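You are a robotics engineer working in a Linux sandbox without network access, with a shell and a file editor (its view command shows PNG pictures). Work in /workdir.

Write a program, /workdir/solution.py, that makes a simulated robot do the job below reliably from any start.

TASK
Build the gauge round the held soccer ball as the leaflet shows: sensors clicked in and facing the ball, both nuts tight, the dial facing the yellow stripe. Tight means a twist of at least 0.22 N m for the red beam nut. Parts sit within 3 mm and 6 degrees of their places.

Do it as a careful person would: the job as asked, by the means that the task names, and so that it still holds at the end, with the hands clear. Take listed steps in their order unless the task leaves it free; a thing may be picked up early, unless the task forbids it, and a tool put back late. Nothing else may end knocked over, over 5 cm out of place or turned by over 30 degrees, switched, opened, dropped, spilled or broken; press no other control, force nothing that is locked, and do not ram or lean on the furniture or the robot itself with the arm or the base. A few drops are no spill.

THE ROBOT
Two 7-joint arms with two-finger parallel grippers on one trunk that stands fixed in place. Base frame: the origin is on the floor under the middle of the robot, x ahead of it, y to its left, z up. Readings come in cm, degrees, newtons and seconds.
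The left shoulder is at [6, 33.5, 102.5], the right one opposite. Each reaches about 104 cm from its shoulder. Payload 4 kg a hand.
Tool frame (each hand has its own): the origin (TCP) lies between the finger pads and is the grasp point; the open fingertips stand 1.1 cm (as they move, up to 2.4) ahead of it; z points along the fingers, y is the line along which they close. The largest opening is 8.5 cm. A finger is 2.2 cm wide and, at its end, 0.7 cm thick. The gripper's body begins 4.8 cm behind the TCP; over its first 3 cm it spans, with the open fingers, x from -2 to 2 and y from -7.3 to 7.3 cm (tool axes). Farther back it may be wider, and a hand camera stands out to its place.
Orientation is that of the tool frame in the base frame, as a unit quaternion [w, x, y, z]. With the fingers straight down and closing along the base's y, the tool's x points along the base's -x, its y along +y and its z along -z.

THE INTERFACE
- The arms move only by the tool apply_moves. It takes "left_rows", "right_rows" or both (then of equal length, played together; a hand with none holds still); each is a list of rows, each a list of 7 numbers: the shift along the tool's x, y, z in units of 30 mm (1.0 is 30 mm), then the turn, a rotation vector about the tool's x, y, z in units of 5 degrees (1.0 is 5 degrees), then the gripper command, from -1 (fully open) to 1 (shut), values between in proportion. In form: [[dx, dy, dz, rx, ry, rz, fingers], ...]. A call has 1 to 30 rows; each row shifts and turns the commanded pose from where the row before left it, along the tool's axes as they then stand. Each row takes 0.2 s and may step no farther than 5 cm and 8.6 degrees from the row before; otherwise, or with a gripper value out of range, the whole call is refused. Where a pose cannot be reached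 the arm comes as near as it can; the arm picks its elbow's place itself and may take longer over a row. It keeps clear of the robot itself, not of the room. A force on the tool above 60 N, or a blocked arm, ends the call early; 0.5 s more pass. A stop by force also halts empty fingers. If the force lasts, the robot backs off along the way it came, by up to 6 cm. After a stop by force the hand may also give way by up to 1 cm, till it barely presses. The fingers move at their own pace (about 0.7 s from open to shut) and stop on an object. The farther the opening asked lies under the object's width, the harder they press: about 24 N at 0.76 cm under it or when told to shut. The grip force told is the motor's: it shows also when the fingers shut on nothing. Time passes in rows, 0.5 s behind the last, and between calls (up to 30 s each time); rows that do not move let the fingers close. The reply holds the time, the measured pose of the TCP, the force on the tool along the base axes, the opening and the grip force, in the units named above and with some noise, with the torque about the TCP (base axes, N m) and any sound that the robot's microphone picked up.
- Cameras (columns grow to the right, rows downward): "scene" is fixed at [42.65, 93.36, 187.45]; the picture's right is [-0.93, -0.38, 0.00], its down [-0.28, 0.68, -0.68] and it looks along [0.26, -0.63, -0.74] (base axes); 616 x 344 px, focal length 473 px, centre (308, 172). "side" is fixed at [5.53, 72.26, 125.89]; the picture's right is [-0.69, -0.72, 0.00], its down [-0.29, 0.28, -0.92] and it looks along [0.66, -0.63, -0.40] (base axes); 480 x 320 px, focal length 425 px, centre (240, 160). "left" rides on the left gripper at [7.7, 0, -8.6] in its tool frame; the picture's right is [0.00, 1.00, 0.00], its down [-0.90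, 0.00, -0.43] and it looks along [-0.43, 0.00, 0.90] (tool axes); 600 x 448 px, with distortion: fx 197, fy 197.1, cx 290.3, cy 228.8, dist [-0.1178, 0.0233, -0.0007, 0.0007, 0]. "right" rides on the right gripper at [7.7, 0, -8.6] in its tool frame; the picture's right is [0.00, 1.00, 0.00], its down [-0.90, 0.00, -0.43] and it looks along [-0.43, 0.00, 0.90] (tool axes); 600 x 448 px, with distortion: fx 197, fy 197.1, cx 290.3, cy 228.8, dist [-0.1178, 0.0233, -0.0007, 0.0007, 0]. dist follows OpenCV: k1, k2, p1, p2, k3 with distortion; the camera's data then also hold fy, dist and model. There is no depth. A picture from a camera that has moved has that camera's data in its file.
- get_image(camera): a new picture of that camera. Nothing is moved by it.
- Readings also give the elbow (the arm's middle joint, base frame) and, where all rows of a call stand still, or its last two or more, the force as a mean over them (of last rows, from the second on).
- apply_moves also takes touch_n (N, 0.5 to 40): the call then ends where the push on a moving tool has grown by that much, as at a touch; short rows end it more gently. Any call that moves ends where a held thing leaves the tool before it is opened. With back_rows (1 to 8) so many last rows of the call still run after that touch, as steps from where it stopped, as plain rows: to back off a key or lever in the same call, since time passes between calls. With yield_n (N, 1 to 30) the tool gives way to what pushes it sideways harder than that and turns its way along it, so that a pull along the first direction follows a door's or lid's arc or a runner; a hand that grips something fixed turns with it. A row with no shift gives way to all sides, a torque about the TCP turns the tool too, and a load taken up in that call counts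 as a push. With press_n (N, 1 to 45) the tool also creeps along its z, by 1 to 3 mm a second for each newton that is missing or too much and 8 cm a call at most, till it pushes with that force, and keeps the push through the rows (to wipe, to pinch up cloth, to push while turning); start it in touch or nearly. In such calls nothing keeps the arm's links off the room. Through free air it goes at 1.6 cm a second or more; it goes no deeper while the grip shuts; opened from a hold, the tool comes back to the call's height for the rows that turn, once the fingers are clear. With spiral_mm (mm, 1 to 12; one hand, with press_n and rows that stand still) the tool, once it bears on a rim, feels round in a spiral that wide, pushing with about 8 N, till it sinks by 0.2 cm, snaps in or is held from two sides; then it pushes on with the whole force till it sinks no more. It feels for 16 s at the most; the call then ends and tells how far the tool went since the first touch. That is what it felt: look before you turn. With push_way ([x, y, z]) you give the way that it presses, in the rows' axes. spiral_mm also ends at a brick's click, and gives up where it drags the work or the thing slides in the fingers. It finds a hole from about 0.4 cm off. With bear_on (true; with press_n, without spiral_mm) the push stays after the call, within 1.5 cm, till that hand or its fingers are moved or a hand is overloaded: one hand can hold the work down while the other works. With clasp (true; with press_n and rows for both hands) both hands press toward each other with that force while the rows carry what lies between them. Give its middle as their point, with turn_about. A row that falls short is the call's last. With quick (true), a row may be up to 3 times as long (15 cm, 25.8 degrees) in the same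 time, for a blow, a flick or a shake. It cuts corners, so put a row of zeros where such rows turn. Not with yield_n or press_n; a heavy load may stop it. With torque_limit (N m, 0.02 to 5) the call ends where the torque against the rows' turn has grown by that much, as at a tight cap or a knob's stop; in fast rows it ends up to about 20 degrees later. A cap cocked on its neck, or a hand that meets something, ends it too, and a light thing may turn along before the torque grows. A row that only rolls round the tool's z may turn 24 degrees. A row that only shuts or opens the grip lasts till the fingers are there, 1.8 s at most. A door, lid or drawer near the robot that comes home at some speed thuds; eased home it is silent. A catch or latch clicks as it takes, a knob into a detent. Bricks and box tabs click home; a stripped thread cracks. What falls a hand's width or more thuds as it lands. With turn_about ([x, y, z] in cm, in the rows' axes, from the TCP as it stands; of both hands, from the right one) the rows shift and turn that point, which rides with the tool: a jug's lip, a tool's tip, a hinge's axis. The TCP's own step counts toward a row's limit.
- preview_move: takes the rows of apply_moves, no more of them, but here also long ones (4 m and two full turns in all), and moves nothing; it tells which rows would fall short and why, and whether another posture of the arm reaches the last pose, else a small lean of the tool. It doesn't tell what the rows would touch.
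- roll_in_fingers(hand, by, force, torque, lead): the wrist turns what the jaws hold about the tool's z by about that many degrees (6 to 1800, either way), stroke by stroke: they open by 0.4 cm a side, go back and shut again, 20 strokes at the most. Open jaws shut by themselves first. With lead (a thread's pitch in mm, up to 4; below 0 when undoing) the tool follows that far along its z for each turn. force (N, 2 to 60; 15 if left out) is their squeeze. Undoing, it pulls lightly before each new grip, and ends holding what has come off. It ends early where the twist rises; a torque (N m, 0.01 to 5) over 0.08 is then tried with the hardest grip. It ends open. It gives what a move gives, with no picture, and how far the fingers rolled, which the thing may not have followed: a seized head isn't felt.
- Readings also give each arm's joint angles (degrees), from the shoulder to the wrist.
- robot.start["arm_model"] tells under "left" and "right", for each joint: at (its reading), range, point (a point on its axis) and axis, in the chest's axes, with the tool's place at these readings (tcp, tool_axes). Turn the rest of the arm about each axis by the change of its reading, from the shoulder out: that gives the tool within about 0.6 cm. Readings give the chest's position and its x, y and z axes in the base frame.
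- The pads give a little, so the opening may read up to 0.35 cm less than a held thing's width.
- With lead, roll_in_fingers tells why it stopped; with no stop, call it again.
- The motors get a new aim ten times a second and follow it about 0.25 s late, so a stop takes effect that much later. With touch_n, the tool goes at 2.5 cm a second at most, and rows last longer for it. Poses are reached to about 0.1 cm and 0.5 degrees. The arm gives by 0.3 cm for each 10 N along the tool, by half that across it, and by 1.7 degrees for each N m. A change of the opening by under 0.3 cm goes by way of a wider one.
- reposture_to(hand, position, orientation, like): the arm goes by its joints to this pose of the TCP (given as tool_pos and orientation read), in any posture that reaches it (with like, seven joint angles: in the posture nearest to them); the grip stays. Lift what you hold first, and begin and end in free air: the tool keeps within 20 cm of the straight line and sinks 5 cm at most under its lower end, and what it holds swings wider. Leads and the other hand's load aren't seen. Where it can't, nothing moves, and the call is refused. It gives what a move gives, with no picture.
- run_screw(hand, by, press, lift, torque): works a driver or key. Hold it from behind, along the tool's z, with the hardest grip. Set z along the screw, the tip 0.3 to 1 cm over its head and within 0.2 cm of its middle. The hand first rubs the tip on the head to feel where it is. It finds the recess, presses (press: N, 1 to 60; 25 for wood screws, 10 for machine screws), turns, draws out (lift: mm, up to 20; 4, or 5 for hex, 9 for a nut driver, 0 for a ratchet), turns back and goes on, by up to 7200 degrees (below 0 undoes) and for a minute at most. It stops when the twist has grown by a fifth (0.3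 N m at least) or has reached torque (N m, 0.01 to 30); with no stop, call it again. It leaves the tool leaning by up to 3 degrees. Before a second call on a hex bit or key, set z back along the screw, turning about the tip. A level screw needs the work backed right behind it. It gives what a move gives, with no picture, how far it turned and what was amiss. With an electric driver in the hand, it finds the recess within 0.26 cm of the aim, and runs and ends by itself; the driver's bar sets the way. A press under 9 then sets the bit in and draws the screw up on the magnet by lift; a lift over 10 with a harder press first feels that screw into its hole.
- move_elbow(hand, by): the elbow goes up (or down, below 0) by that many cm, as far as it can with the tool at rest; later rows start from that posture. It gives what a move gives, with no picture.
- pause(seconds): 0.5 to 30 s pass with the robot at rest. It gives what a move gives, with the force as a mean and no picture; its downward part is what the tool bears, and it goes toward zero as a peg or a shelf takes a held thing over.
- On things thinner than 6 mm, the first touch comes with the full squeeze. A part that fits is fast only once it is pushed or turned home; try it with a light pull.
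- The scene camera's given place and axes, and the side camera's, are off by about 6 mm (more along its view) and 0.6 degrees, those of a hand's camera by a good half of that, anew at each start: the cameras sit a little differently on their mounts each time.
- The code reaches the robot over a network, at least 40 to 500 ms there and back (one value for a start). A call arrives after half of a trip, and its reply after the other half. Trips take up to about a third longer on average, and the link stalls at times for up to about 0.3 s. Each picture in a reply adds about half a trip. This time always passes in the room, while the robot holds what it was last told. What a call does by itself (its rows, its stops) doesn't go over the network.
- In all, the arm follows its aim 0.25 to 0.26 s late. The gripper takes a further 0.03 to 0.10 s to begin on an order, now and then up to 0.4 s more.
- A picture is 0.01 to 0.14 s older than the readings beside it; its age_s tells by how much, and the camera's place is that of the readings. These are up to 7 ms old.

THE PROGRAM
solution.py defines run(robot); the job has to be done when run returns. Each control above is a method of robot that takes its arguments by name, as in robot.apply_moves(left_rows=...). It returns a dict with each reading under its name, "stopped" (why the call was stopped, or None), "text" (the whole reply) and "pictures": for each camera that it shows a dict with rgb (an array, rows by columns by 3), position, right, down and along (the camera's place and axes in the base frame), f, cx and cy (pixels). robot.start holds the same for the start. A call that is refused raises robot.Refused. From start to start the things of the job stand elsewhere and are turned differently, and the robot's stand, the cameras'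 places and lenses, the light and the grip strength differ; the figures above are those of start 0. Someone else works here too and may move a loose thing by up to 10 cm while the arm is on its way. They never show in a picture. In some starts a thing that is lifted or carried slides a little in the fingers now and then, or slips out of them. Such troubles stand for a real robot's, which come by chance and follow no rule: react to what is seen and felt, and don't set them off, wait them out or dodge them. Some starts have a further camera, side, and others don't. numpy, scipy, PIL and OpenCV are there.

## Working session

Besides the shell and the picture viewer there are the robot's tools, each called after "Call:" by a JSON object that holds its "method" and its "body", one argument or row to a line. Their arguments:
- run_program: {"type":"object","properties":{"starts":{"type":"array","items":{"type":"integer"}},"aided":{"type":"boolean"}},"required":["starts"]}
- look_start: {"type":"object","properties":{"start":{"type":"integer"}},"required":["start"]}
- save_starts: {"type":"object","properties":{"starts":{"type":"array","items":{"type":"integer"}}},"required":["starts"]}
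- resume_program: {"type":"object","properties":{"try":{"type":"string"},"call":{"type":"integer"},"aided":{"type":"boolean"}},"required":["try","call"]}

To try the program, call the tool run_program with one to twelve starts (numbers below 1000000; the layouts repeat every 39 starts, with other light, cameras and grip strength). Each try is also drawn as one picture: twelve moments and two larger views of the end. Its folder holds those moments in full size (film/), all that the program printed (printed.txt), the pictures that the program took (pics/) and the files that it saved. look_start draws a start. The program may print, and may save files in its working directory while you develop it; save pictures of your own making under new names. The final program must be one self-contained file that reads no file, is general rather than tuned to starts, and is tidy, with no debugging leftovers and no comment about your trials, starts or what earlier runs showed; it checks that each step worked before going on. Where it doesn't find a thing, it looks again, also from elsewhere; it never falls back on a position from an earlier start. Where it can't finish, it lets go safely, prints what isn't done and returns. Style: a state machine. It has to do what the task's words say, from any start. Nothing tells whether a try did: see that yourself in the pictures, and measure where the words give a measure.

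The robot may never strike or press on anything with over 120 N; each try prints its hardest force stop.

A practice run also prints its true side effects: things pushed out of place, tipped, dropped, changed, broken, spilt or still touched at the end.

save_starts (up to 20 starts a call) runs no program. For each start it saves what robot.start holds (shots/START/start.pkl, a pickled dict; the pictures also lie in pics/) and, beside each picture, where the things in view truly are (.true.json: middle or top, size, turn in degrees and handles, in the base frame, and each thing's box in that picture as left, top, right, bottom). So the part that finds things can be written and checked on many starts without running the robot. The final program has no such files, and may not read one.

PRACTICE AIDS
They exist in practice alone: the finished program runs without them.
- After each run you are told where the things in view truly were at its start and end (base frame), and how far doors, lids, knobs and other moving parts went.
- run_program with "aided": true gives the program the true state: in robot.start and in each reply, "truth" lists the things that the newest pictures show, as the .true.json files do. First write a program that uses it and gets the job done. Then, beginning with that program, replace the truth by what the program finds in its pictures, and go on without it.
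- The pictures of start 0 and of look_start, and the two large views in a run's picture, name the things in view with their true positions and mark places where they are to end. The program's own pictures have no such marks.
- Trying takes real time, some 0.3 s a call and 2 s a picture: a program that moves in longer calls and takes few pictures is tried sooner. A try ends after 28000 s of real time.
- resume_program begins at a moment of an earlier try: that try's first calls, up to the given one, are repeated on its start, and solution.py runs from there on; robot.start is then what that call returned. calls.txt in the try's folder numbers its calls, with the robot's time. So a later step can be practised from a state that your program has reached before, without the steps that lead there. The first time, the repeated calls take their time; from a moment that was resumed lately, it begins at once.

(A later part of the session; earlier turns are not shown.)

```bash
cd /workdir; ls; wc -l src/*.py; cat src/a_geometry.py src/b_parts.py
```

```text
__pycache__
_all.py
build.py
dbg.py
dev.py
devhead.py
devlog.py
e1.py
ed.py
ex1.py
exlib.py
f0.txt
f1.txt
f2.txt
fake.py
lg.py
mount005.pkl
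mount005b.pkl
o.png
pics
runs
shots
sm.py
solution.py
src
start0
t1.py
t10.py
t11.py
t12.py
t13.py
t14.py
t15.py
t16.py
t17.py
t18.py
t19.py
t2.py
t3.py
t4.py
t5.py
t6.py
t7.py
t8.py
t9.py
tools.py
v
x1.py
x2.py
x3.py
  233 src/a_geometry.py
  159 src/b_parts.py
  238 src/c_vision.py
  282 src/d_motion.py
  296 src/e_grips.py
  204 src/f_finding.py
  182 src/g_arm.py
  387 src/h_job.py
 1981 total
"""Builds the ball gauge round the held soccer ball, in the order of the leaflet.

Lengths are in cm, forces in N and angles in degrees unless a name says otherwise.
A pose is a 4 x 4 matrix that takes a part's or a tool's own axes to the base frame.
"""
import functools
import heapq
import itertools
import math

import cv2
import numpy as np
from scipy.spatial.transform import Rotation

cv2.setNumThreads(1)
DICE = np.random.default_rng(1)

# --------------------------------------------------------------------------- poses

UP = np.array([0.0, 0.0, 1.0])


def shift(x=0.0, y=0.0, z=0.0):
    pose = np.eye(4)
    pose[:3, 3] = x, y, z
    return pose


def turn(x=0.0, y=0.0, z=0.0):
    """The pose that turns about the rotation vector (x, y, z)."""
    pose = np.eye(4)
    pose[:3, :3] = cv2.Rodrigues(np.radians([x, y, z], dtype=float))[0]
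    return pose


def nudge(six):
    """The pose for three shifts and a rotation vector."""
    pose = turn(*six[3:])
    pose[:3, 3] = six[:3]
    return pose


def inverse(pose):
    back = np.eye(4)
    back[:3, :3] = pose[:3, :3].T
    back[:3, 3] = -pose[:3, :3].T @ pose[:3, 3]
    return back


def carry(pose, points):
    """Points under one pose, or under each of a stack of poses."""
    moved = points @ np.swapaxes(pose[..., :3, :3], -1, -2)
    return moved + (pose[:3, 3] if pose.ndim == 2 else pose[..., None, :3, 3])


def rotation_vector(pose):
    return np.degrees(Rotation.from_matrix(pose[:3, :3]).as_rotvec())


def apart(a, b):
    """The distance and the angle between two poses."""
    step = inverse(a) @ b
    return np.linalg.norm(step[:3, 3]), np.linalg.norm(rotation_vector(step))


def between(a, b, share):
    pose = a @ turn(*rotation_vector(inverse(a) @ b) * share)
    pose[:3, 3] = a[:3, 3] + (b[:3, 3] - a[:3, 3]) * share
    return pose


def raised(pose, height):
    return shift(z=height) @ pose


def moved_to(pose, place):
    return shift(*(place - pose[:3, 3])) @ pose


def lean(pose):
    """How far a pose's z axis is from upright."""
    return math.degrees(math.acos(np.clip(pose[2, 2], -1, 1)))


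def aim(yaw, pitch, camera_up=True):
    """Tool axes: fingers down, swung up by pitch toward the heading yaw, closing level."""
    return turn(z=yaw) @ turn(y=-pitch) @ turn(x=180) @ turn(z=0 if camera_up else 180)


def spins(step):
    return [turn(z=angle) for angle in range(0, 360, step)]


def ramp(value, low, high):
    return np.clip((value - low) / (high - low), 0, 1)


def unit(v):
    return v / np.maximum(np.linalg.norm(v, axis=-1, keepdims=True), 1e-9)


# --------------------------------------------------------------------------- shapes

def rectangle(x0, x1, y0, y1):
    return np.array([[x0, y0], [x1, y0], [x1, y1], [x0, y1]], float)


def square(half, x=0.0, y=0.0):
    return rectangle(x - half, x + half, y - half, y + half)


def circle(radius, x=0.0, y=0.0, sides=28):
    angle = np.arange(sides) * 2 * math.pi / sides
    radius = radius * 1.5 / (0.5 + math.cos(math.pi / sides))
    return np.c_[x + radius * np.cos(angle), y + radius * np.sin(angle)]


class Shape:
    """A body made of prisms: edge samples for the cameras and boxes for keeping clear."""

    OUTLINE, CREASE, ROUND = 0, 1, 2

    def __init__(self, spacing=0.3):
        self.spacing = spacing
        self.points = self.tangents = self.normals_a = self.normals_b = np.zeros((0, 3))
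        self.kinds = np.zeros(0, int)
        self.boxes = []
        self.telltales = np.zeros((0, 4))

    def edge(self, start, end, normal_a, normal_b, kind, frame):
        start, end = np.asarray(start, float), np.asarray(end, float)
        count = max(1, round(np.linalg.norm(end - start) / self.spacing))
        points = start + np.outer((np.arange(count) + 0.5) / count, end - start)
        self.points = np.r_[self.points, carry(frame, points)]
        for name, way in (("tangents", unit(end - start)), ("normals_a", normal_a), ("normals_b", normal_b)):
            setattr(self, name, np.r_[getattr(self, name), np.tile(frame[:3, :3] @ way, (count, 1))])
        self.kinds = np.r_[self.kinds, np.full(count, kind)]

    def prism(self, corners, bottom, top, frame=np.eye(4)):
        following = np.roll(corners, -1, axis=0)
        along = unit(following - corners)
        normals = np.c_[along[:, 1], -along[:, 0], np.zeros(len(corners))]
        upright = self.ROUND if len(corners) > 8 else self.CREASE
        for i, (a, b) in enumerate(zip(corners, following)):
            self.edge([*a, top], [*b, top], normals[i], UP, self.CREASE, frame)
            self.edge([*a, bottom], [*b, bottom], normals[i], -UP, self.CREASE, frame)
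            self.edge([*a, bottom], [*a, top], normals[i], normals[i - 1], upright, frame)
        return self.bulk(corners, bottom, top, frame)

    def bulk(self, corners, bottom, top, frame=np.eye(4)):
        """A box or cylinder that hides and blocks, with no edges to look for."""
        low, high = np.r_[corners.min(0), bottom], np.r_[corners.max(0), top]
        self.boxes.append((frame @ shift(*(low + high) / 2), (high - low) / 2, len(corners) > 8))
        return self

    def tell(self, inside, outside):
        """Points that must show the body's colour and points that must not; they tell its ends."""
        self.telltales = np.r_[np.c_[inside, np.ones(len(inside))], np.c_[outside, -np.ones(len(outside))]]
        return self

    def drop(self, unwanted):
        for name in ("points", "tangents", "normals_a", "normals_b", "kinds"):
            setattr(self, name, getattr(self, name)[~unwanted])
        return self

    def balls(self):
        """The body as balls (x, y, z, radius)."""
        balls = []
        for frame, half, _ in self.boxes:
            counts = np.ceil(half / 0.8).astype(int)
            cells = itertools.product(*[(np.arange(n) * 2 + 1 - n) / n * h for n, h in zip(counts, half)])
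            balls += [[*carry(frame, np.array(cell)), 1.15 * (half / counts).min()] for cell in cells]
        return np.array(balls)

    def outline(self, corners, height, facing=1, frame=np.eye(4)):
        """A hole's rim or a mark on a flat face."""
        for a, b in zip(corners, np.roll(corners, -1, axis=0)):
            self.edge([*a, height], [*b, height], facing * UP, facing * UP, self.OUTLINE, frame)
        return self


class Solids:
    """Boxes and cylinders in one frame."""

    def __init__(self, boxes):
        self.middles = np.array([pose[:3, 3] for pose, _, _ in boxes]).reshape(-1, 3)
        self.axes = np.array([pose[:3, :3] for pose, _, _ in boxes]).reshape(-1, 3, 3)
        self.halves = np.array([half for _, half, _ in boxes]).reshape(-1, 3)
        self.rounds = np.array([is_round for _, _, is_round in boxes], bool)

    def local(self, points):
        return (points[None] - self.middles[:, None]) @ self.axes

    def distances(self, points):
        """For each solid and point, how far the point lies outside it."""
        out = np.abs(self.local(points))
        rim = np.hypot(out[self.rounds, :, 0], out[self.rounds, :, 1])
        out[self.rounds, :, 0], out[self.rounds, :, 1] = rim, 0
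        out -= self.halves[:, None]
        inside = np.minimum(np.maximum(np.maximum(out[..., 0], out[..., 1]), out[..., 2]), 0)
        np.maximum(out, 0, out=out)
        return np.sqrt(np.einsum("ijk,ijk->ij", out, out)) + inside

    def hide(self, points, eye, grow):
        """Which points have one of the solids between them and the eye."""
        start = self.local(points)
        way = self.local(eye[None]) - start + 1e-9
        half = np.maximum(self.halves[:, None] + grow, 1e-3)
        one, other = (-half - start) / way, (half - start) / way
        enter, leave = np.minimum(one, other).max(-1), np.maximum(one, other).min(-1)
        if self.rounds.any():
            p, d, radius = start[self.rounds, :, :2], way[self.rounds, :, :2], half[self.rounds, :, 0]
            a, b = (d * d).sum(-1), (p * d).sum(-1)
            root = np.sqrt(np.maximum(b * b - a * ((p * p).sum(-1) - radius ** 2), 0))
            enter[self.rounds] = np.maximum(enter[self.rounds], (-b - root) / a)
            leave[self.rounds] = np.minimum(leave[self.rounds], (-b + root) / a)
        return (np.maximum(enter, 0) < np.minimum(leave, 1)).any(0)


def placed(pose, boxes):
    return [(pose @ frame, half, is_round) for frame, half, is_round in boxes]


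def bar(start, end, thickness, width):
    """A box between two points of the tool's y-z plane, width wide along the tool's x."""
    (y0, z0), (y1, z1) = start, end
    frame = shift(0, (y0 + y1) / 2, (z0 + z1) / 2) @ turn(x=math.degrees(math.atan2(y0 - y1, z1 - z0)))
    return frame, np.array([width, thickness, math.hypot(y1 - y0, z1 - z0)]) / 2, False


def box(x0, x1, y0, y1, z0, z1, is_round=False):
    low, high = np.array([x0, y0, z0], float), np.array([x1, y1, z1], float)
    return shift(*(low + high) / 2), (high - low) / 2, is_round


# --------------------------------------------------------------------------- the gripper

WIDEST = 8.54
PAD_LENGTH = 3.75


def fingertip(opening):
    """How far the fingertips stand ahead of the TCP."""
    return -3.3 + math.sqrt(5.75 ** 2 - (opening / 2 - 0.57) ** 2)


def finger_joints(opening):
    """In the tool's y-z plane: the pad's hinge, the knuckle and the end of the driving link."""
    hinge = np.array([opening / 2 + 0.75, fingertip(opening) - 4.45])
    swing = math.radians(40) - math.asin((opening / 2 - 0.57) / 5.75)
    crank = np.array([3.06 + 3.4 * math.cos(swing - 0.2), -8.35 + 3.4 * math.sin(swing - 0.2)])
    return hinge, hinge + [1.8, -0.65], crank


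def gripper_boxes(opening):
    """What of its own gripper a hand camera can have in its way, in tool axes."""
    half, tip = opening / 2, fingertip(opening)
    hinge, knuckle, crank = finger_joints(opening)
    finger = [box(-1.1, 1.1, half, half + 0.7, tip - PAD_LENGTH, tip),
              box(-0.7, 0.7, half + 0.7, half + 1.4, tip - PAD_LENGTH, tip - 0.7),
              box(-1.45, 1.45, half + 0.1, half + 3.1, tip - 5.4, tip - 3.8),
              bar((1.32, -7.75), hinge, 1.4, 3.9), bar(crank, knuckle, 1.4, 3.5)]
    return finger + placed(turn(z=180), finger) + [box(-1.9, 1.9, -3.2, 3.2, -10, -5.1)]


@functools.lru_cache(64)
def gripper_balls(opening):
    """The gripper, its camera and the wrist as balls (x, y, z, radius) in tool axes."""
    half, tip = opening / 2, fingertip(opening)
    hinge, knuckle, crank = finger_joints(opening)
    balls = [(x, half + 0.35, tip - s, 0.35) for x in (-0.8, 0, 0.8) for s in (0.3, 1.2, 2.2, 3.3)]
    balls += [(x, half + 0.9, tip - s, 0.45) for x in (-0.25, 0.25) for s in (1.1, 2.0, 3.0)]
    balls += [(x, *at, 0.62) for x in (-0.85, 0, 0.85) for at in (hinge, (hinge + knuckle) / 2, knuckle)]
    for share in (0.25, 0.5, 0.75, 1.0):
        balls += [(x, *(knuckle + (crank - knuckle) * share), 0.7) for x in (-1.2, 0, 1.2)]
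    for share in (0.25, 0.5, 0.75):
        balls += [(x, *(hinge + (np.array([1.32, -7.75]) - hinge) * share), 0.65) for x in (-1.35, 1.35)]
    balls += [(x, -y, z, r) for x, y, z, r in balls]
    balls += [(0, y, z, 2.0) for y, z in ((-1.2, -7.0), (1.2, -7.0), (-2.4, -8.8), (2.4, -8.8))]
    balls += [(x, y, -11.6, 1.8) for x, y in circle(2.3, sides=8)]
    balls += [(0, 0, -z, 4.4) for z in (14.5, 17, 19.5, 22)] + [(0, 0, -z, 5.4) for z in (25, 28)]
    balls += [(-4.7, y, z, 1.8) for y in (-0.8, 0.8) for z in (-9.3, -11.4)]
    balls += [(8.2, 0, -10.1, 2.4), (6.2, 0, -11.2, 1.2), (4.6, 0, -12.0, 1.2)]
    balls += [(x, y, -15.5, 2.1) for x in (5.0, 7.2) for y in (-4.3, -2.1, 0, 2.1, 4.3)]
    return np.array(balls)


def pad_edges():
    """The edges of the wide-open pads that a hand camera sees, in tool axes."""
    shape, side, rubber, back = Shape(0.25), 0.965, 0.29, 0.825
    for sign in (1, -1):
        for ends in ([(-0.65, 0, 0), (0.65, 0, 0)], [(-side, 0, -0.4), (-side, 0, -3)], [(side, 0.1, 0), (side, 0.75, 0)],
                     [(side, back, -0.2), (side, back, -3.2)], [(side, rubber, -0.3), (side, rubber, -3.2)]):
            shape.edge(*(np.array(ends) + [0, 4.215, 0.86]) * [1, sign, 1], UP, UP, Shape.OUTLINE, np.eye(4))
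    return shape


# --------------------------------------------------------------------------- the gauge's parts
# Each part's own z points up when it is built in; its origin is where it bears on its seat.

POST_REACH = 17.5       # from the ball's middle to either post
PLATE_THICKNESS = 1.2
SOCKET_HEIGHT = 5.0
POST_LENGTH = 28.0
STUD_LENGTH = 2.6
SPACER_HEIGHT = 6.0
CARRIER_HEIGHT = 2.6
SENSOR_REACH = 4.3      # from a post's axis to its sensor's peg
SENSOR_HEIGHT = 3.2
PEG_LENGTH = 1.0
BEAM_THICKNESS = 1.6
NUT_HEIGHT = 1.8
FLANGE_HEIGHT = 1.0
BUSH_SHANK = 1.4
DIAL_STEM = 3.6         # from the dial's shoulder down to the plunger's tip
DIAL_MIDDLE = 4.3       # from the shoulder up to the middle of the face
BALL_RADIUS = 11.0
BALL_HEIGHT = 14.9      # its middle over the plate
BLOCK_HEIGHT = 4.2      # the wooden block that the sensors and the dial come in
SENSOR_HOLES = (-6.0, -0.5)
DIAL_HOLE = 6.1


def base_shape():
    """Origin on the plate's top under the ball, y along it, the stripe on the side of -x."""
    shape = Shape(0.5).prism(rectangle(-6, 6, -22, 22), -PLATE_THICKNESS, 0)
    shape.outline(rectangle(-5.8, -5.2, -20, 20), 0)
    shape.drop((shape.points[:, 0] < -5.7) & (shape.points[:, 2] == 0))
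    shape.spacing = 0.25
    for y in (-POST_REACH, POST_REACH):
        shape.prism(square(2.27, 0, y), 0, SOCKET_HEIGHT)
    return shape.bulk(circle(4.5), 0, 3).bulk(circle(10), 3, 8)


def block_shape():
    return Shape().bulk(rectangle(-9.5, 9.5, -3, 3), -BLOCK_HEIGHT, 0)


def post_shape():
    shape = Shape(0.4).prism(square(1.48), 0, POST_LENGTH)
    shape.tell([(0, 0, z) for z in (0.6, 1.4, POST_LENGTH - 0.8, POST_LENGTH + 1.4, POST_LENGTH + 2.1)],
               [(0, 0, -1.6), (0, 0, -2.2)] + [(x, y, POST_LENGTH + 2) for x, y in square(1.1)])
    shape.spacing = 0.2
    return shape.prism(circle(0.4, sides=12), POST_LENGTH, POST_LENGTH + STUD_LENGTH)


def spacer_shape():
    shape = Shape().prism(square(1.97), 0, SPACER_HEIGHT)
    return shape.outline(square(1.56), SPACER_HEIGHT).outline(square(1.56), 0, -1)


def carrier_shape():
    shape = Shape().prism(square(2.18), 0, CARRIER_HEIGHT).prism(rectangle(2.1, 5.78, -1.4, 1.4), 0, CARRIER_HEIGHT)
    shape.outline(square(1.56), CARRIER_HEIGHT).outline(square(1.56), 0, -1)
    return shape.outline(rectangle(SENSOR_REACH - 0.65, SENSOR_REACH + 0.65, -0.45, 0.45), CARRIER_HEIGHT)


def sensor_shape():
    """The window and the arrow's point are on the side of +x."""
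    shape = Shape(0.15).prism(rectangle(-1.13, 1.15, -0.83, 0.83), 0, SENSOR_HEIGHT)
    shape.outline(np.array([[-0.42, -0.63], [1.15, 0], [-0.42, 0.63]]), SENSOR_HEIGHT + 0.05)
    return shape.bulk(rectangle(-0.6, 0.6, -0.4, 0.4), -PEG_LENGTH, 0)


def beam_shape():
    shape = Shape(0.4).prism(rectangle(-19.48, 19.48, -1.47, 1.47), 0, BEAM_THICKNESS)
    for x, radius in ((-POST_REACH, 0.58), (0, 0.88), (POST_REACH, 0.58)):
        shape.outline(circle(radius, x, sides=16), BEAM_THICKNESS)
    return shape.tell([(x, y, 0.8) for x in (-18.8, 18.8) for y in (-0.9, 0.9)],
                      [(x, y, 0.8) for x in (-20.8, 20.8) for y in (-0.9, 0.9)])


def nut_shape():
    shape = Shape().prism(circle(1.67), 0, NUT_HEIGHT)
    return shape.outline(circle(0.43, sides=12), NUT_HEIGHT).outline(circle(0.43, sides=12), 0, -1)


def bush_shape():
    shape = Shape().prism(circle(1.27), 0, FLANGE_HEIGHT).prism(circle(0.75), -BUSH_SHANK, 0)
    return shape.outline(circle(0.47, sides=12), FLANGE_HEIGHT)


def dial_shape():
    """The face is on the side of -x."""
    case = shift(z=DIAL_MIDDLE) @ turn(y=-90)
    shape = Shape().prism(circle(2.75, sides=48), -0.98, 0.98, case)
    shape.drop(np.isclose(shape.points[:, 0], -0.98)).outline(circle(2.53, sides=48), 1.03, frame=case)
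    shape.bulk(circle(0.6), 0, 1.5).bulk(circle(0.4), -DIAL_STEM, 0)
    return shape.prism(circle(0.32, sides=12), DIAL_MIDDLE + 2.8, DIAL_MIDDLE + 3.8)


PADS, BASE, BLOCK = pad_edges(), base_shape(), block_shape()
```

```bash
cd /workdir; cat src/h_job.py
```

```text
# --------------------------------------------------------------------------- the job

HANDS = ("left", "right")
OVERVIEWS = {"left": shift(55, 25, 105) @ aim(0, 20), "right": shift(55, -45, 105) @ aim(0, 20)}
PARKING = {"left": shift(42, 38, 108) @ aim(0, 25), "right": shift(42, -42, 108) @ aim(0, 25)}
LIFT = straight_up(5.0) # how a part is lifted off the bench
STROKE = 105            # how far a nut is turned with one grip
NUT_TORQUE = 0.38       # N m
MOST_SETBACKS = 6       # for one step


class Part:
    """One of the gauge's parts; its pose is None while it is not known."""

    def __init__(self, kind):
        self.kind, self.pose, self.built = kind, None, False
        self.views = []     # those that show it where it now is


class Step:
    """One part to be built in; seat is its place in the base's axes."""

    def __init__(self, name, kind, seat):
        self.name, self.kind, self.seat = name, kind, seat
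        self.part, self.setbacks = None, 0


def leaflet():
    """The steps in the leaflet's order."""
    def pair(kind, height, reach=POST_REACH):
        return [Step(f"{side} {kind.name}", kind, shift(0, sign * reach, height) @ turn(z=-90 * sign))
                for side, sign in (("right", -1), ("left", 1))]

    carriers, beam_top = SOCKET_HEIGHT + SPACER_HEIGHT, POST_LENGTH + BEAM_THICKNESS
    return [*pair(POST, 0), *pair(SPACER, SOCKET_HEIGHT), *pair(CARRIER, carriers),
            *pair(SENSOR, carriers + CARRIER_HEIGHT, POST_REACH - SENSOR_REACH),
            Step("beam", BEAM, shift(z=POST_LENGTH) @ turn(z=90)), *pair(NUT, beam_top),
            Step("bush", BUSH, shift(z=beam_top)), Step("dial", DIAL, shift(z=beam_top + FLANGE_HEIGHT))]


class Job:
    """A state machine: each state is a method that returns the next state, or None at the end."""

    def __init__(self, robot):
        self.robot, readings = robot, dict(robot.start)
        self.arms = {hand: Arm(robot, hand, readings) for hand in HANDS}
        self.steps = leaflet()
        self.parts = [Part(step.kind) for step in self.steps]
        self.base = self.block = None
        self.views = []         # those in which lost parts are looked for
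        self.step = self.part = self.arm = self.move = None
        self.final = False      # whether the move under way ends in the part's seat

    def run(self):
        state = self.survey
        state = DEV.begin(self, state)  # dev
        while state:
            try:
                DEV.enter(self, state)  # dev
                state = state()
            except (Setback, self.robot.Refused) as trouble:
                print(f"{self.step.name if self.step else 'survey'}: {trouble}")
                LOG("SETBACK", trouble)  # dev
                state = self.recover

    # ----------------------------------------------------------------------- what is where

    @property
    def ball(self):
        return carry(self.base, np.array([0, 0, BALL_HEIGHT]))

    @property
    def seat(self):
        return self.base @ self.step.seat

    def things(self, without=None):
        """The boxes of all that is known on the bench."""
        boxes = [] if self.base is None else placed(self.base, BASE.boxes)
        boxes += [] if self.block is None else placed(self.block, BLOCK.boxes)
        for part in self.parts:
            if part.pose is not None and part is not without:
                boxes += placed(part.pose, part.kind.shape.boxes)
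        return boxes

    def room(self, arm=None, without=None):
        """What there is to keep clear of; with an arm named, the other arm too."""
        boxes, balls = FURNITURE + self.things(without), []
        if self.base is None:
            boxes = boxes + [box(BENCH_FRONT + 8, BENCH_BACK, -30, 10, BENCH_TOP, BENCH_TOP + 28)]
        else:
            balls.append([*self.ball, BALL_RADIUS])
        for other in self.arms.values():
            if arm not in (None, other):
                balls += list(other.bulk())
        return Room(boxes, balls)

    def search(self, views, part):
        return Search(views, part.kind, self.things(part), self.ball)

    def look_from(self, hand, tool):
        arm = self.arms[hand]
        arm.go(tool, self.room(arm))
        return arm.look()

    def park(self, arm):
        if apart(arm.aimed, PARKING[arm.hand])[0] > 1:
            arm.go(PARKING[arm.hand], self.room(arm))

    # ----------------------------------------------------------------------- states

    def survey(self):
        """Finds the base, and with it how the two hand cameras really sit."""
        views = {hand: [View(self.robot.start["pictures"][hand], arm.lens, WIDEST)] for hand, arm in self.arms.items()}
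        for hand, arm in self.arms.items():
            views[hand].append(self.look_from(hand, OVERVIEWS[hand]))
            arm.lens.wood = wood_tint(views[hand][1:])
        views["right"].append(self.look_from("right", shift(50, -14, 100) @ aim(5, 22)))
        self.base = find_stripe(views["left"] + views["right"])
        if self.base is None:
            raise Setback("the yellow stripe is not to be seen")
        level = shift(*self.base[:3, 3])
        for hand, sign in (("right", -1), ("left", 1)):
            for x, y, z, yaw, pitch in ((-16, 17, 14, -10, 22), (-5, 28, 16, -55, 20), (7, 35, 19, 0, 20), (-16, 36, 19, 0, 15)):
                views[hand].append(self.look_from(hand, level @ shift(x, sign * y, z) @ aim(sign * yaw, pitch)))
            self.park(self.arms[hand]) if hand == "right" else None
        self.calibrate(views)
        self.views = views["left"] + views["right"]
        return self.take_stock

    def calibrate(self, views):
        place, sightings = Freedom(np.zeros(6), np.zeros(3)).mover(self.base), []
        for first, hand in zip((6, 12), HANDS):
            def mount(values, first=first, given=self.arms[hand].lens.given):
                return given @ nudge(values[first:first + 6])
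            sightings += [Sighting(view, BASE, place, ball=self.ball, mount=mount) for view in views[hand]]
            sightings += [PadSighting(view, mount) for view in views[hand][1:]]
        fit = Fit(sightings, [1, 1, 0.05, 0.02, 0.02, 2] + [0.3, 0.3, 0.3, 0.4, 0.4, 0.4] * 2,
                  reaches=(7, 6, 5, 4, 3, 2, 2, 1.5))
        LOG("calib", fit.values, fit.doubt, fit.support, six(place(fit.values)))  # dev
        if fit.support < 0.5:
            raise Setback("the base does not fit its pictures")
        self.base = place(fit.values)
        for sighting in sightings:
            sighting.view.lens.mount = sighting.mount(fit.values)

    def take_stock(self):
        DEV.fill(self)  # dev
        return self.next_step

    def next_step(self):
        self.step = next((step for step in self.steps if step.part is None), None)
        return self.plan if self.step else self.finish

    def target(self, part):
        """The part's seat. A sensor is let go with its peg half in, leaning away from the ball."""
        kind, room = part.kind, self.room(without=part)
        if kind is SENSOR:
            side = np.sign(self.step.seat[1, 3])
            pose = self.seat @ shift(z=0.55) @ turn(y=-2) @ turn(z=-2 * side)
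            return Site(pose, np.array([[0, 0, 0.9], [-2.5, -0.3 * side, 3.5]]) @ self.base[:3, :3].T, room, cramped=True)
        return Site(self.seat, straight_up(kind.entry + HOVER), room, STROKE if kind is NUT else 0)

    def plan(self):
        """Chooses the part, the arm and the grip; a part is set down between where none will do."""
        loose = [part for part in self.parts if part.kind is self.step.kind and not part.built]
        for self.final, finder in ((True, self.direct_moves), (False, self.detours)):
            moves = sorted((move for part in loose for move in finder(part)), key=lambda move: move.cost)
            self.move = next((move for move in moves[:10] if move.route()), None)
            if self.move:
                self.part, self.arm = self.move.part, self.move.arm
                LOG("plan", self.final, moves.index(self.move), self.arm.hand, self.move.cost, self.move.strain, desc(self.move.take.tool), self.move.take.opening, "->", desc(self.move.leave.tool), self.move.leave.opening)  # dev
                return self.approach
        raise Setback("no way to take it to its place")

    def direct_moves(self, part):
        moves, site = [], self.target(part)
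        for arm in self.arms.values():
            target = Options(part.kind, site, arm.chain)
            source = Options(part.kind, Site(part.pose, LIFT, site.room), arm.chain, np.isfinite(target.least))
            moves += moves_between(arm, part, source, target)
        for move in moves:
            move.cost += apart(part.pose, self.seat)[0] / 25
        return moves

    def free_places(self, part):
        """Poses in which a part could be set down."""
        kind = part.kind
        yaws = spins(30)[:max(1, 12 // len(kind.alike))]
        poses = np.array([shift(x, y, BENCH_TOP) @ yaw @ kind.rests[0] for yaw in yaws
                          for x, y in itertools.product((58, 62, 68), range(-54, 40, 7))])
        poses = poses[on_bench(carry(poses, kind.balls[:, :3]), 2).all(1)]
        things = Room(self.things(part), [*self.ball, BALL_RADIUS])
        return poses[things.tool_gaps(poses, kind.balls) > 1.5]

    def detours(self, part):
        """Moves to a place from which another grip or the other arm can take the part to its seat."""
        kind, target = part.kind, self.target(part)
        source, stop = Site(part.pose, LIFT, target.room), Site(self.free_places(part), LIFT, target.room)
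        legs = {}
        for (hand, arm), site in itertools.product(self.arms.items(), (source, target)):
            there = Options(kind, site, arm.chain)
            wanted = there.cheapest_grips(14)
            legs[hand, site] = there, (Options(kind, stop, arm.chain, wanted).by_pose() + there.least + kind.grips[2]).min(1)
        places = stop.poses[:, :3, 3]
        way = np.linalg.norm(places - part.pose[:3, 3], axis=1) + np.linalg.norm(places - self.seat[:3, 3], axis=1)
        totals = [(legs[first, source][1][i] + legs[second, target][1][i] + way[i] / 40, first, second, i)
                  for first, second in itertools.product(HANDS, HANDS) for i in range(len(places))]
        for cost, first, second, i in sorted(totals)[:8]:
            both = []
            for hand, site in ((first, source), (second, target)):
                arm, there = self.arms[hand], legs[hand, site][0]
                here = Options(kind, Site(stop.poses[i], LIFT, stop.room), arm.chain, there.cheapest_grips(14))
                both.append(moves_between(arm, part, *((there, here) if site is source else (here, there))))
            if both[0] and any(move.route() for move in sorted(both[1], key=lambda move: move.cost)[:3]):
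                for move in both[0]:
                    move.cost += min(onward.cost for onward in both[1]) + way[i] / 40
                return both[0]
        return []

    def approach(self):
        """Brings the open hand before the part and looks at it closely."""
        arm, part, take = self.arm, self.part, self.move.take
        for other in self.arms.values():
            if other is not arm:
                self.park(other)
        arm.open_to(take.opening)
        arm.go(take.back, self.room(arm), self.move.path, self.move.postures, self.move.strain)
        self.check_place(take.part)
        return self.pick

    def check_place(self, pose):
        part, view = self.part, self.arm.look()
        match = self.search([view], part).near(pose, lying(part.kind))
        DEV.match("approach", match, pose, part.kind)  # dev
        if not match.sure:
            raise Setback("it is not where it was")
        part.views.append(view)
        part.pose = self.search(part.views[-3:], part).fit(match.pose, lying(part.kind)).pose

    def pick(self):
        arm, part, take = self.arm, self.part, self.move.take
        tool = part.pose @ take.grip
        back = tool @ inverse(take.tool) @ take.back
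        if arm.glide(back, tool, touch_n=6):
            raise Setback("the fingers met something on their way to it")
        match = self.search([*part.views[-2:], arm.look()], part).fit(part.pose, lying(part.kind))
        DEV.match("between", match, part.pose, part.kind)  # dev
        held = inverse(arm.tool) @ match.pose
        arm.open_to(0)
        if abs(arm.opening - self.move.width + 0.1) > 0.35:
            raise Setback("the fingers did not close on it")
        held[1, 3] -= carry(held, part.kind.middle)[1] - carry(inverse(take.grip), part.kind.middle)[1]
        arm.load, arm.held, part.pose, part.views = part, held, None, []
        return self.bring

    def check_hold(self):
        """Looks how the part sits in the fingers."""
        arm = self.arm
        if abs(arm.opening - self.move.width + 0.1) > 0.35:
            raise Setback("it has left the fingers")
        view = arm.look()
        freedom = Freedom([0.3, 0.03, 0.3, 0.3, 4, 0.3], inverse(arm.held)[:3, 3], view.tool)
        match = self.search([view], self.part).near(view.tool @ arm.held, freedom)
        DEV.match("hold", match, view.tool @ arm.held, self.part.kind, view.tool)  # dev
        if match.sure:
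            arm.held = inverse(view.tool) @ match.pose

    def bring(self):
        arm = self.arm
        arm.fly([*along([arm.aimed, raised(arm.aimed, 4), self.move.take.top], 1.3)[1:], *self.move.rows])
        return self.put

    def holding_at(self, offset):
        """The tool's pose that holds the part at a shift from where it is to be left."""
        return shift(*offset) @ self.move.leave.part @ inverse(self.arm.held)

    def height(self):
        """How far the held part is over where it is to be left."""
        middle = self.part.kind.middle
        return (carry(self.arm.tool @ self.arm.held, middle) - carry(self.move.leave.part, middle))[2]

    def put(self):
        """Lowers the part into its place by touch; where it bears on a rim, feels round for the way in."""
        arm, kind, lead = self.arm, self.part.kind, self.move.leave.site.lead
        self.check_hold()
        if arm.glide(*map(self.holding_at, lead[::-1]), step=1.0, **({"touch_n": 5} if len(lead) > 1 else {})):
            raise Setback("the hand met something over the place")
        depth, most = {POST: (1.0, 0.8), SENSOR: (0.0, 0.25), NUT: (0.3, 1.3), DIAL: (1.2, 0.3)}.get(kind, (0.3, 0.3)) if self.final else (1.0, 1.0)
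        arm.aimed = arm.tool
        path = [self.holding_at(lead[0])]
        for _ in range(4):
            arm.glide(*path, self.holding_at(-depth * UP), step=0.3 if kind is SENSOR else 1.0, touch_n=5)
            LOG("height", self.height())  # dev
            if self.height() < most:
                return self.screw if self.final and kind is NUT else self.release
            arm.play([arm.aimed] * 3, press_n=6 if kind is SENSOR else 12, spiral_mm=5, push_way=arm.down())
            LOG("height", self.height())  # dev
            path = []
        raise Setback("it does not go into its place")

    def screw(self):
        """Runs a nut down its stud, stroke by stroke, and tightens it."""
        arm, leave, axis = self.arm, self.move.leave, shift(*self.seat[:3, 3])

        def turned(tool, angles):
            return [axis @ turn(z=-angle) @ inverse(axis) @ tool for angle in angles]

        def twist():
            lever = (arm.tool - axis)[:3, 3] / 100
            return (arm.reading("wrist_torque") + np.cross(lever, arm.reading("wrist_force")))[2]

        start = arm.tool
        arm.play(turned(arm.aimed, np.linspace(5, STROKE, 21)), press_n=5, push_way=arm.down())
        LOG("height", self.height(), "twist", twist()); DEV.nut(self)  # dev
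        start, angle = raised(leave.tool, 0.3), STROKE
        for count in range(36):
            arm.open_to(leave.opening)
            arm.play(turned(start, np.linspace(angle, 0, 15)))
            count % 3 == 0 and DEV.nut(self)  # dev
            arm.open_to(self.move.width - 0.45)
            stopped = arm.play(turned(start, np.linspace(7.5, STROKE, 14)), torque_limit=0.15)
            angle = apart(start, arm.tool)[1]
            LOG("stroke", count, angle, "twist", twist())  # dev
            if stopped:
                arm.open_to(leave.opening)
                arm.play(turned(start, np.linspace(angle, 0, 15)))
                DEV.nut(self)  # dev
                arm.open_to(0)
                for first in (0, 30, 60):
                    stopped = arm.play(turned(start, np.linspace(first + 1.5, first + 30, 20)), torque_limit=NUT_TORQUE)
                    angle = apart(start, arm.tool)[1]
                    LOG("tighten", angle, "twist", twist())  # dev
                    if stopped:
                        arm.play([arm.aimed] * 3)
                        arm.open_to(leave.opening)
                        arm.play(turned(start, np.linspace(angle, 0, 15)))
                        return self.release
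        raise Setback("it does not get tight")

    def release(self):
        arm, part, leave = self.arm, self.part, self.move.leave
        tool = arm.tool
        arm.open_to(leave.opening)
        part.pose, arm.load = self.seat if self.final and part.kind is SENSOR else leave.part, None
        arm.glide_freely(shift(*(leave.back - leave.tool)[:3, 3]) @ tool, step=1.0 if leave.site.cramped else 2.0)
        return self.snap if leave.site.cramped else self.inspect

    def snap(self):
        """Presses a sensor home with the edge of the shut fingertips."""
        arm, side = self.arm, np.sign(self.step.seat[1, 3])
        camera_up = arm.aimed[2, 0] > 0
        top = moved_to(self.base, carry(self.seat, np.array([0.1, 0, SENSOR_HEIGHT])))
        tool = top @ aim(6 * side, 45, camera_up) @ shift(1.1 if camera_up else -1.1, 0, -fingertip(0))
        arm.open_to(0)
        arm.go(raised(tool, 2), self.room(arm))
        for force in (6, 14):
            arm.glide(raised(tool, -0.8), step=0.3, touch_n=force)
            snapped, height = "snap" in arm.reply, (arm.tool - tool)[2, 3]
            LOG("snap", snapped, height)  # dev
            arm.glide_freely(raised(tool, 2))
            if snapped:
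                break
        arm.glide_freely(arm.aimed @ shift(z=-4))
        return self.inspect

    def inspect(self):
        part, view = self.part, self.arm.look()
        freedom = Freedom([0.2, 0.2, 0.2, 1, 1, 2], part.kind.middle) if self.final else lying(part.kind)
        match = self.search([view], part).near(part.pose, freedom)
        DEV.match("inspect", match, part.pose, part.kind)  # dev
        if self.final:
            part.built, self.step.part = True, part
        else:
            part.pose, part.views = match.pose, [view]
        return self.next_step

    def recover(self):
        return None

    def finish(self):
        return None


def run(robot):
    Job(robot).run()
```

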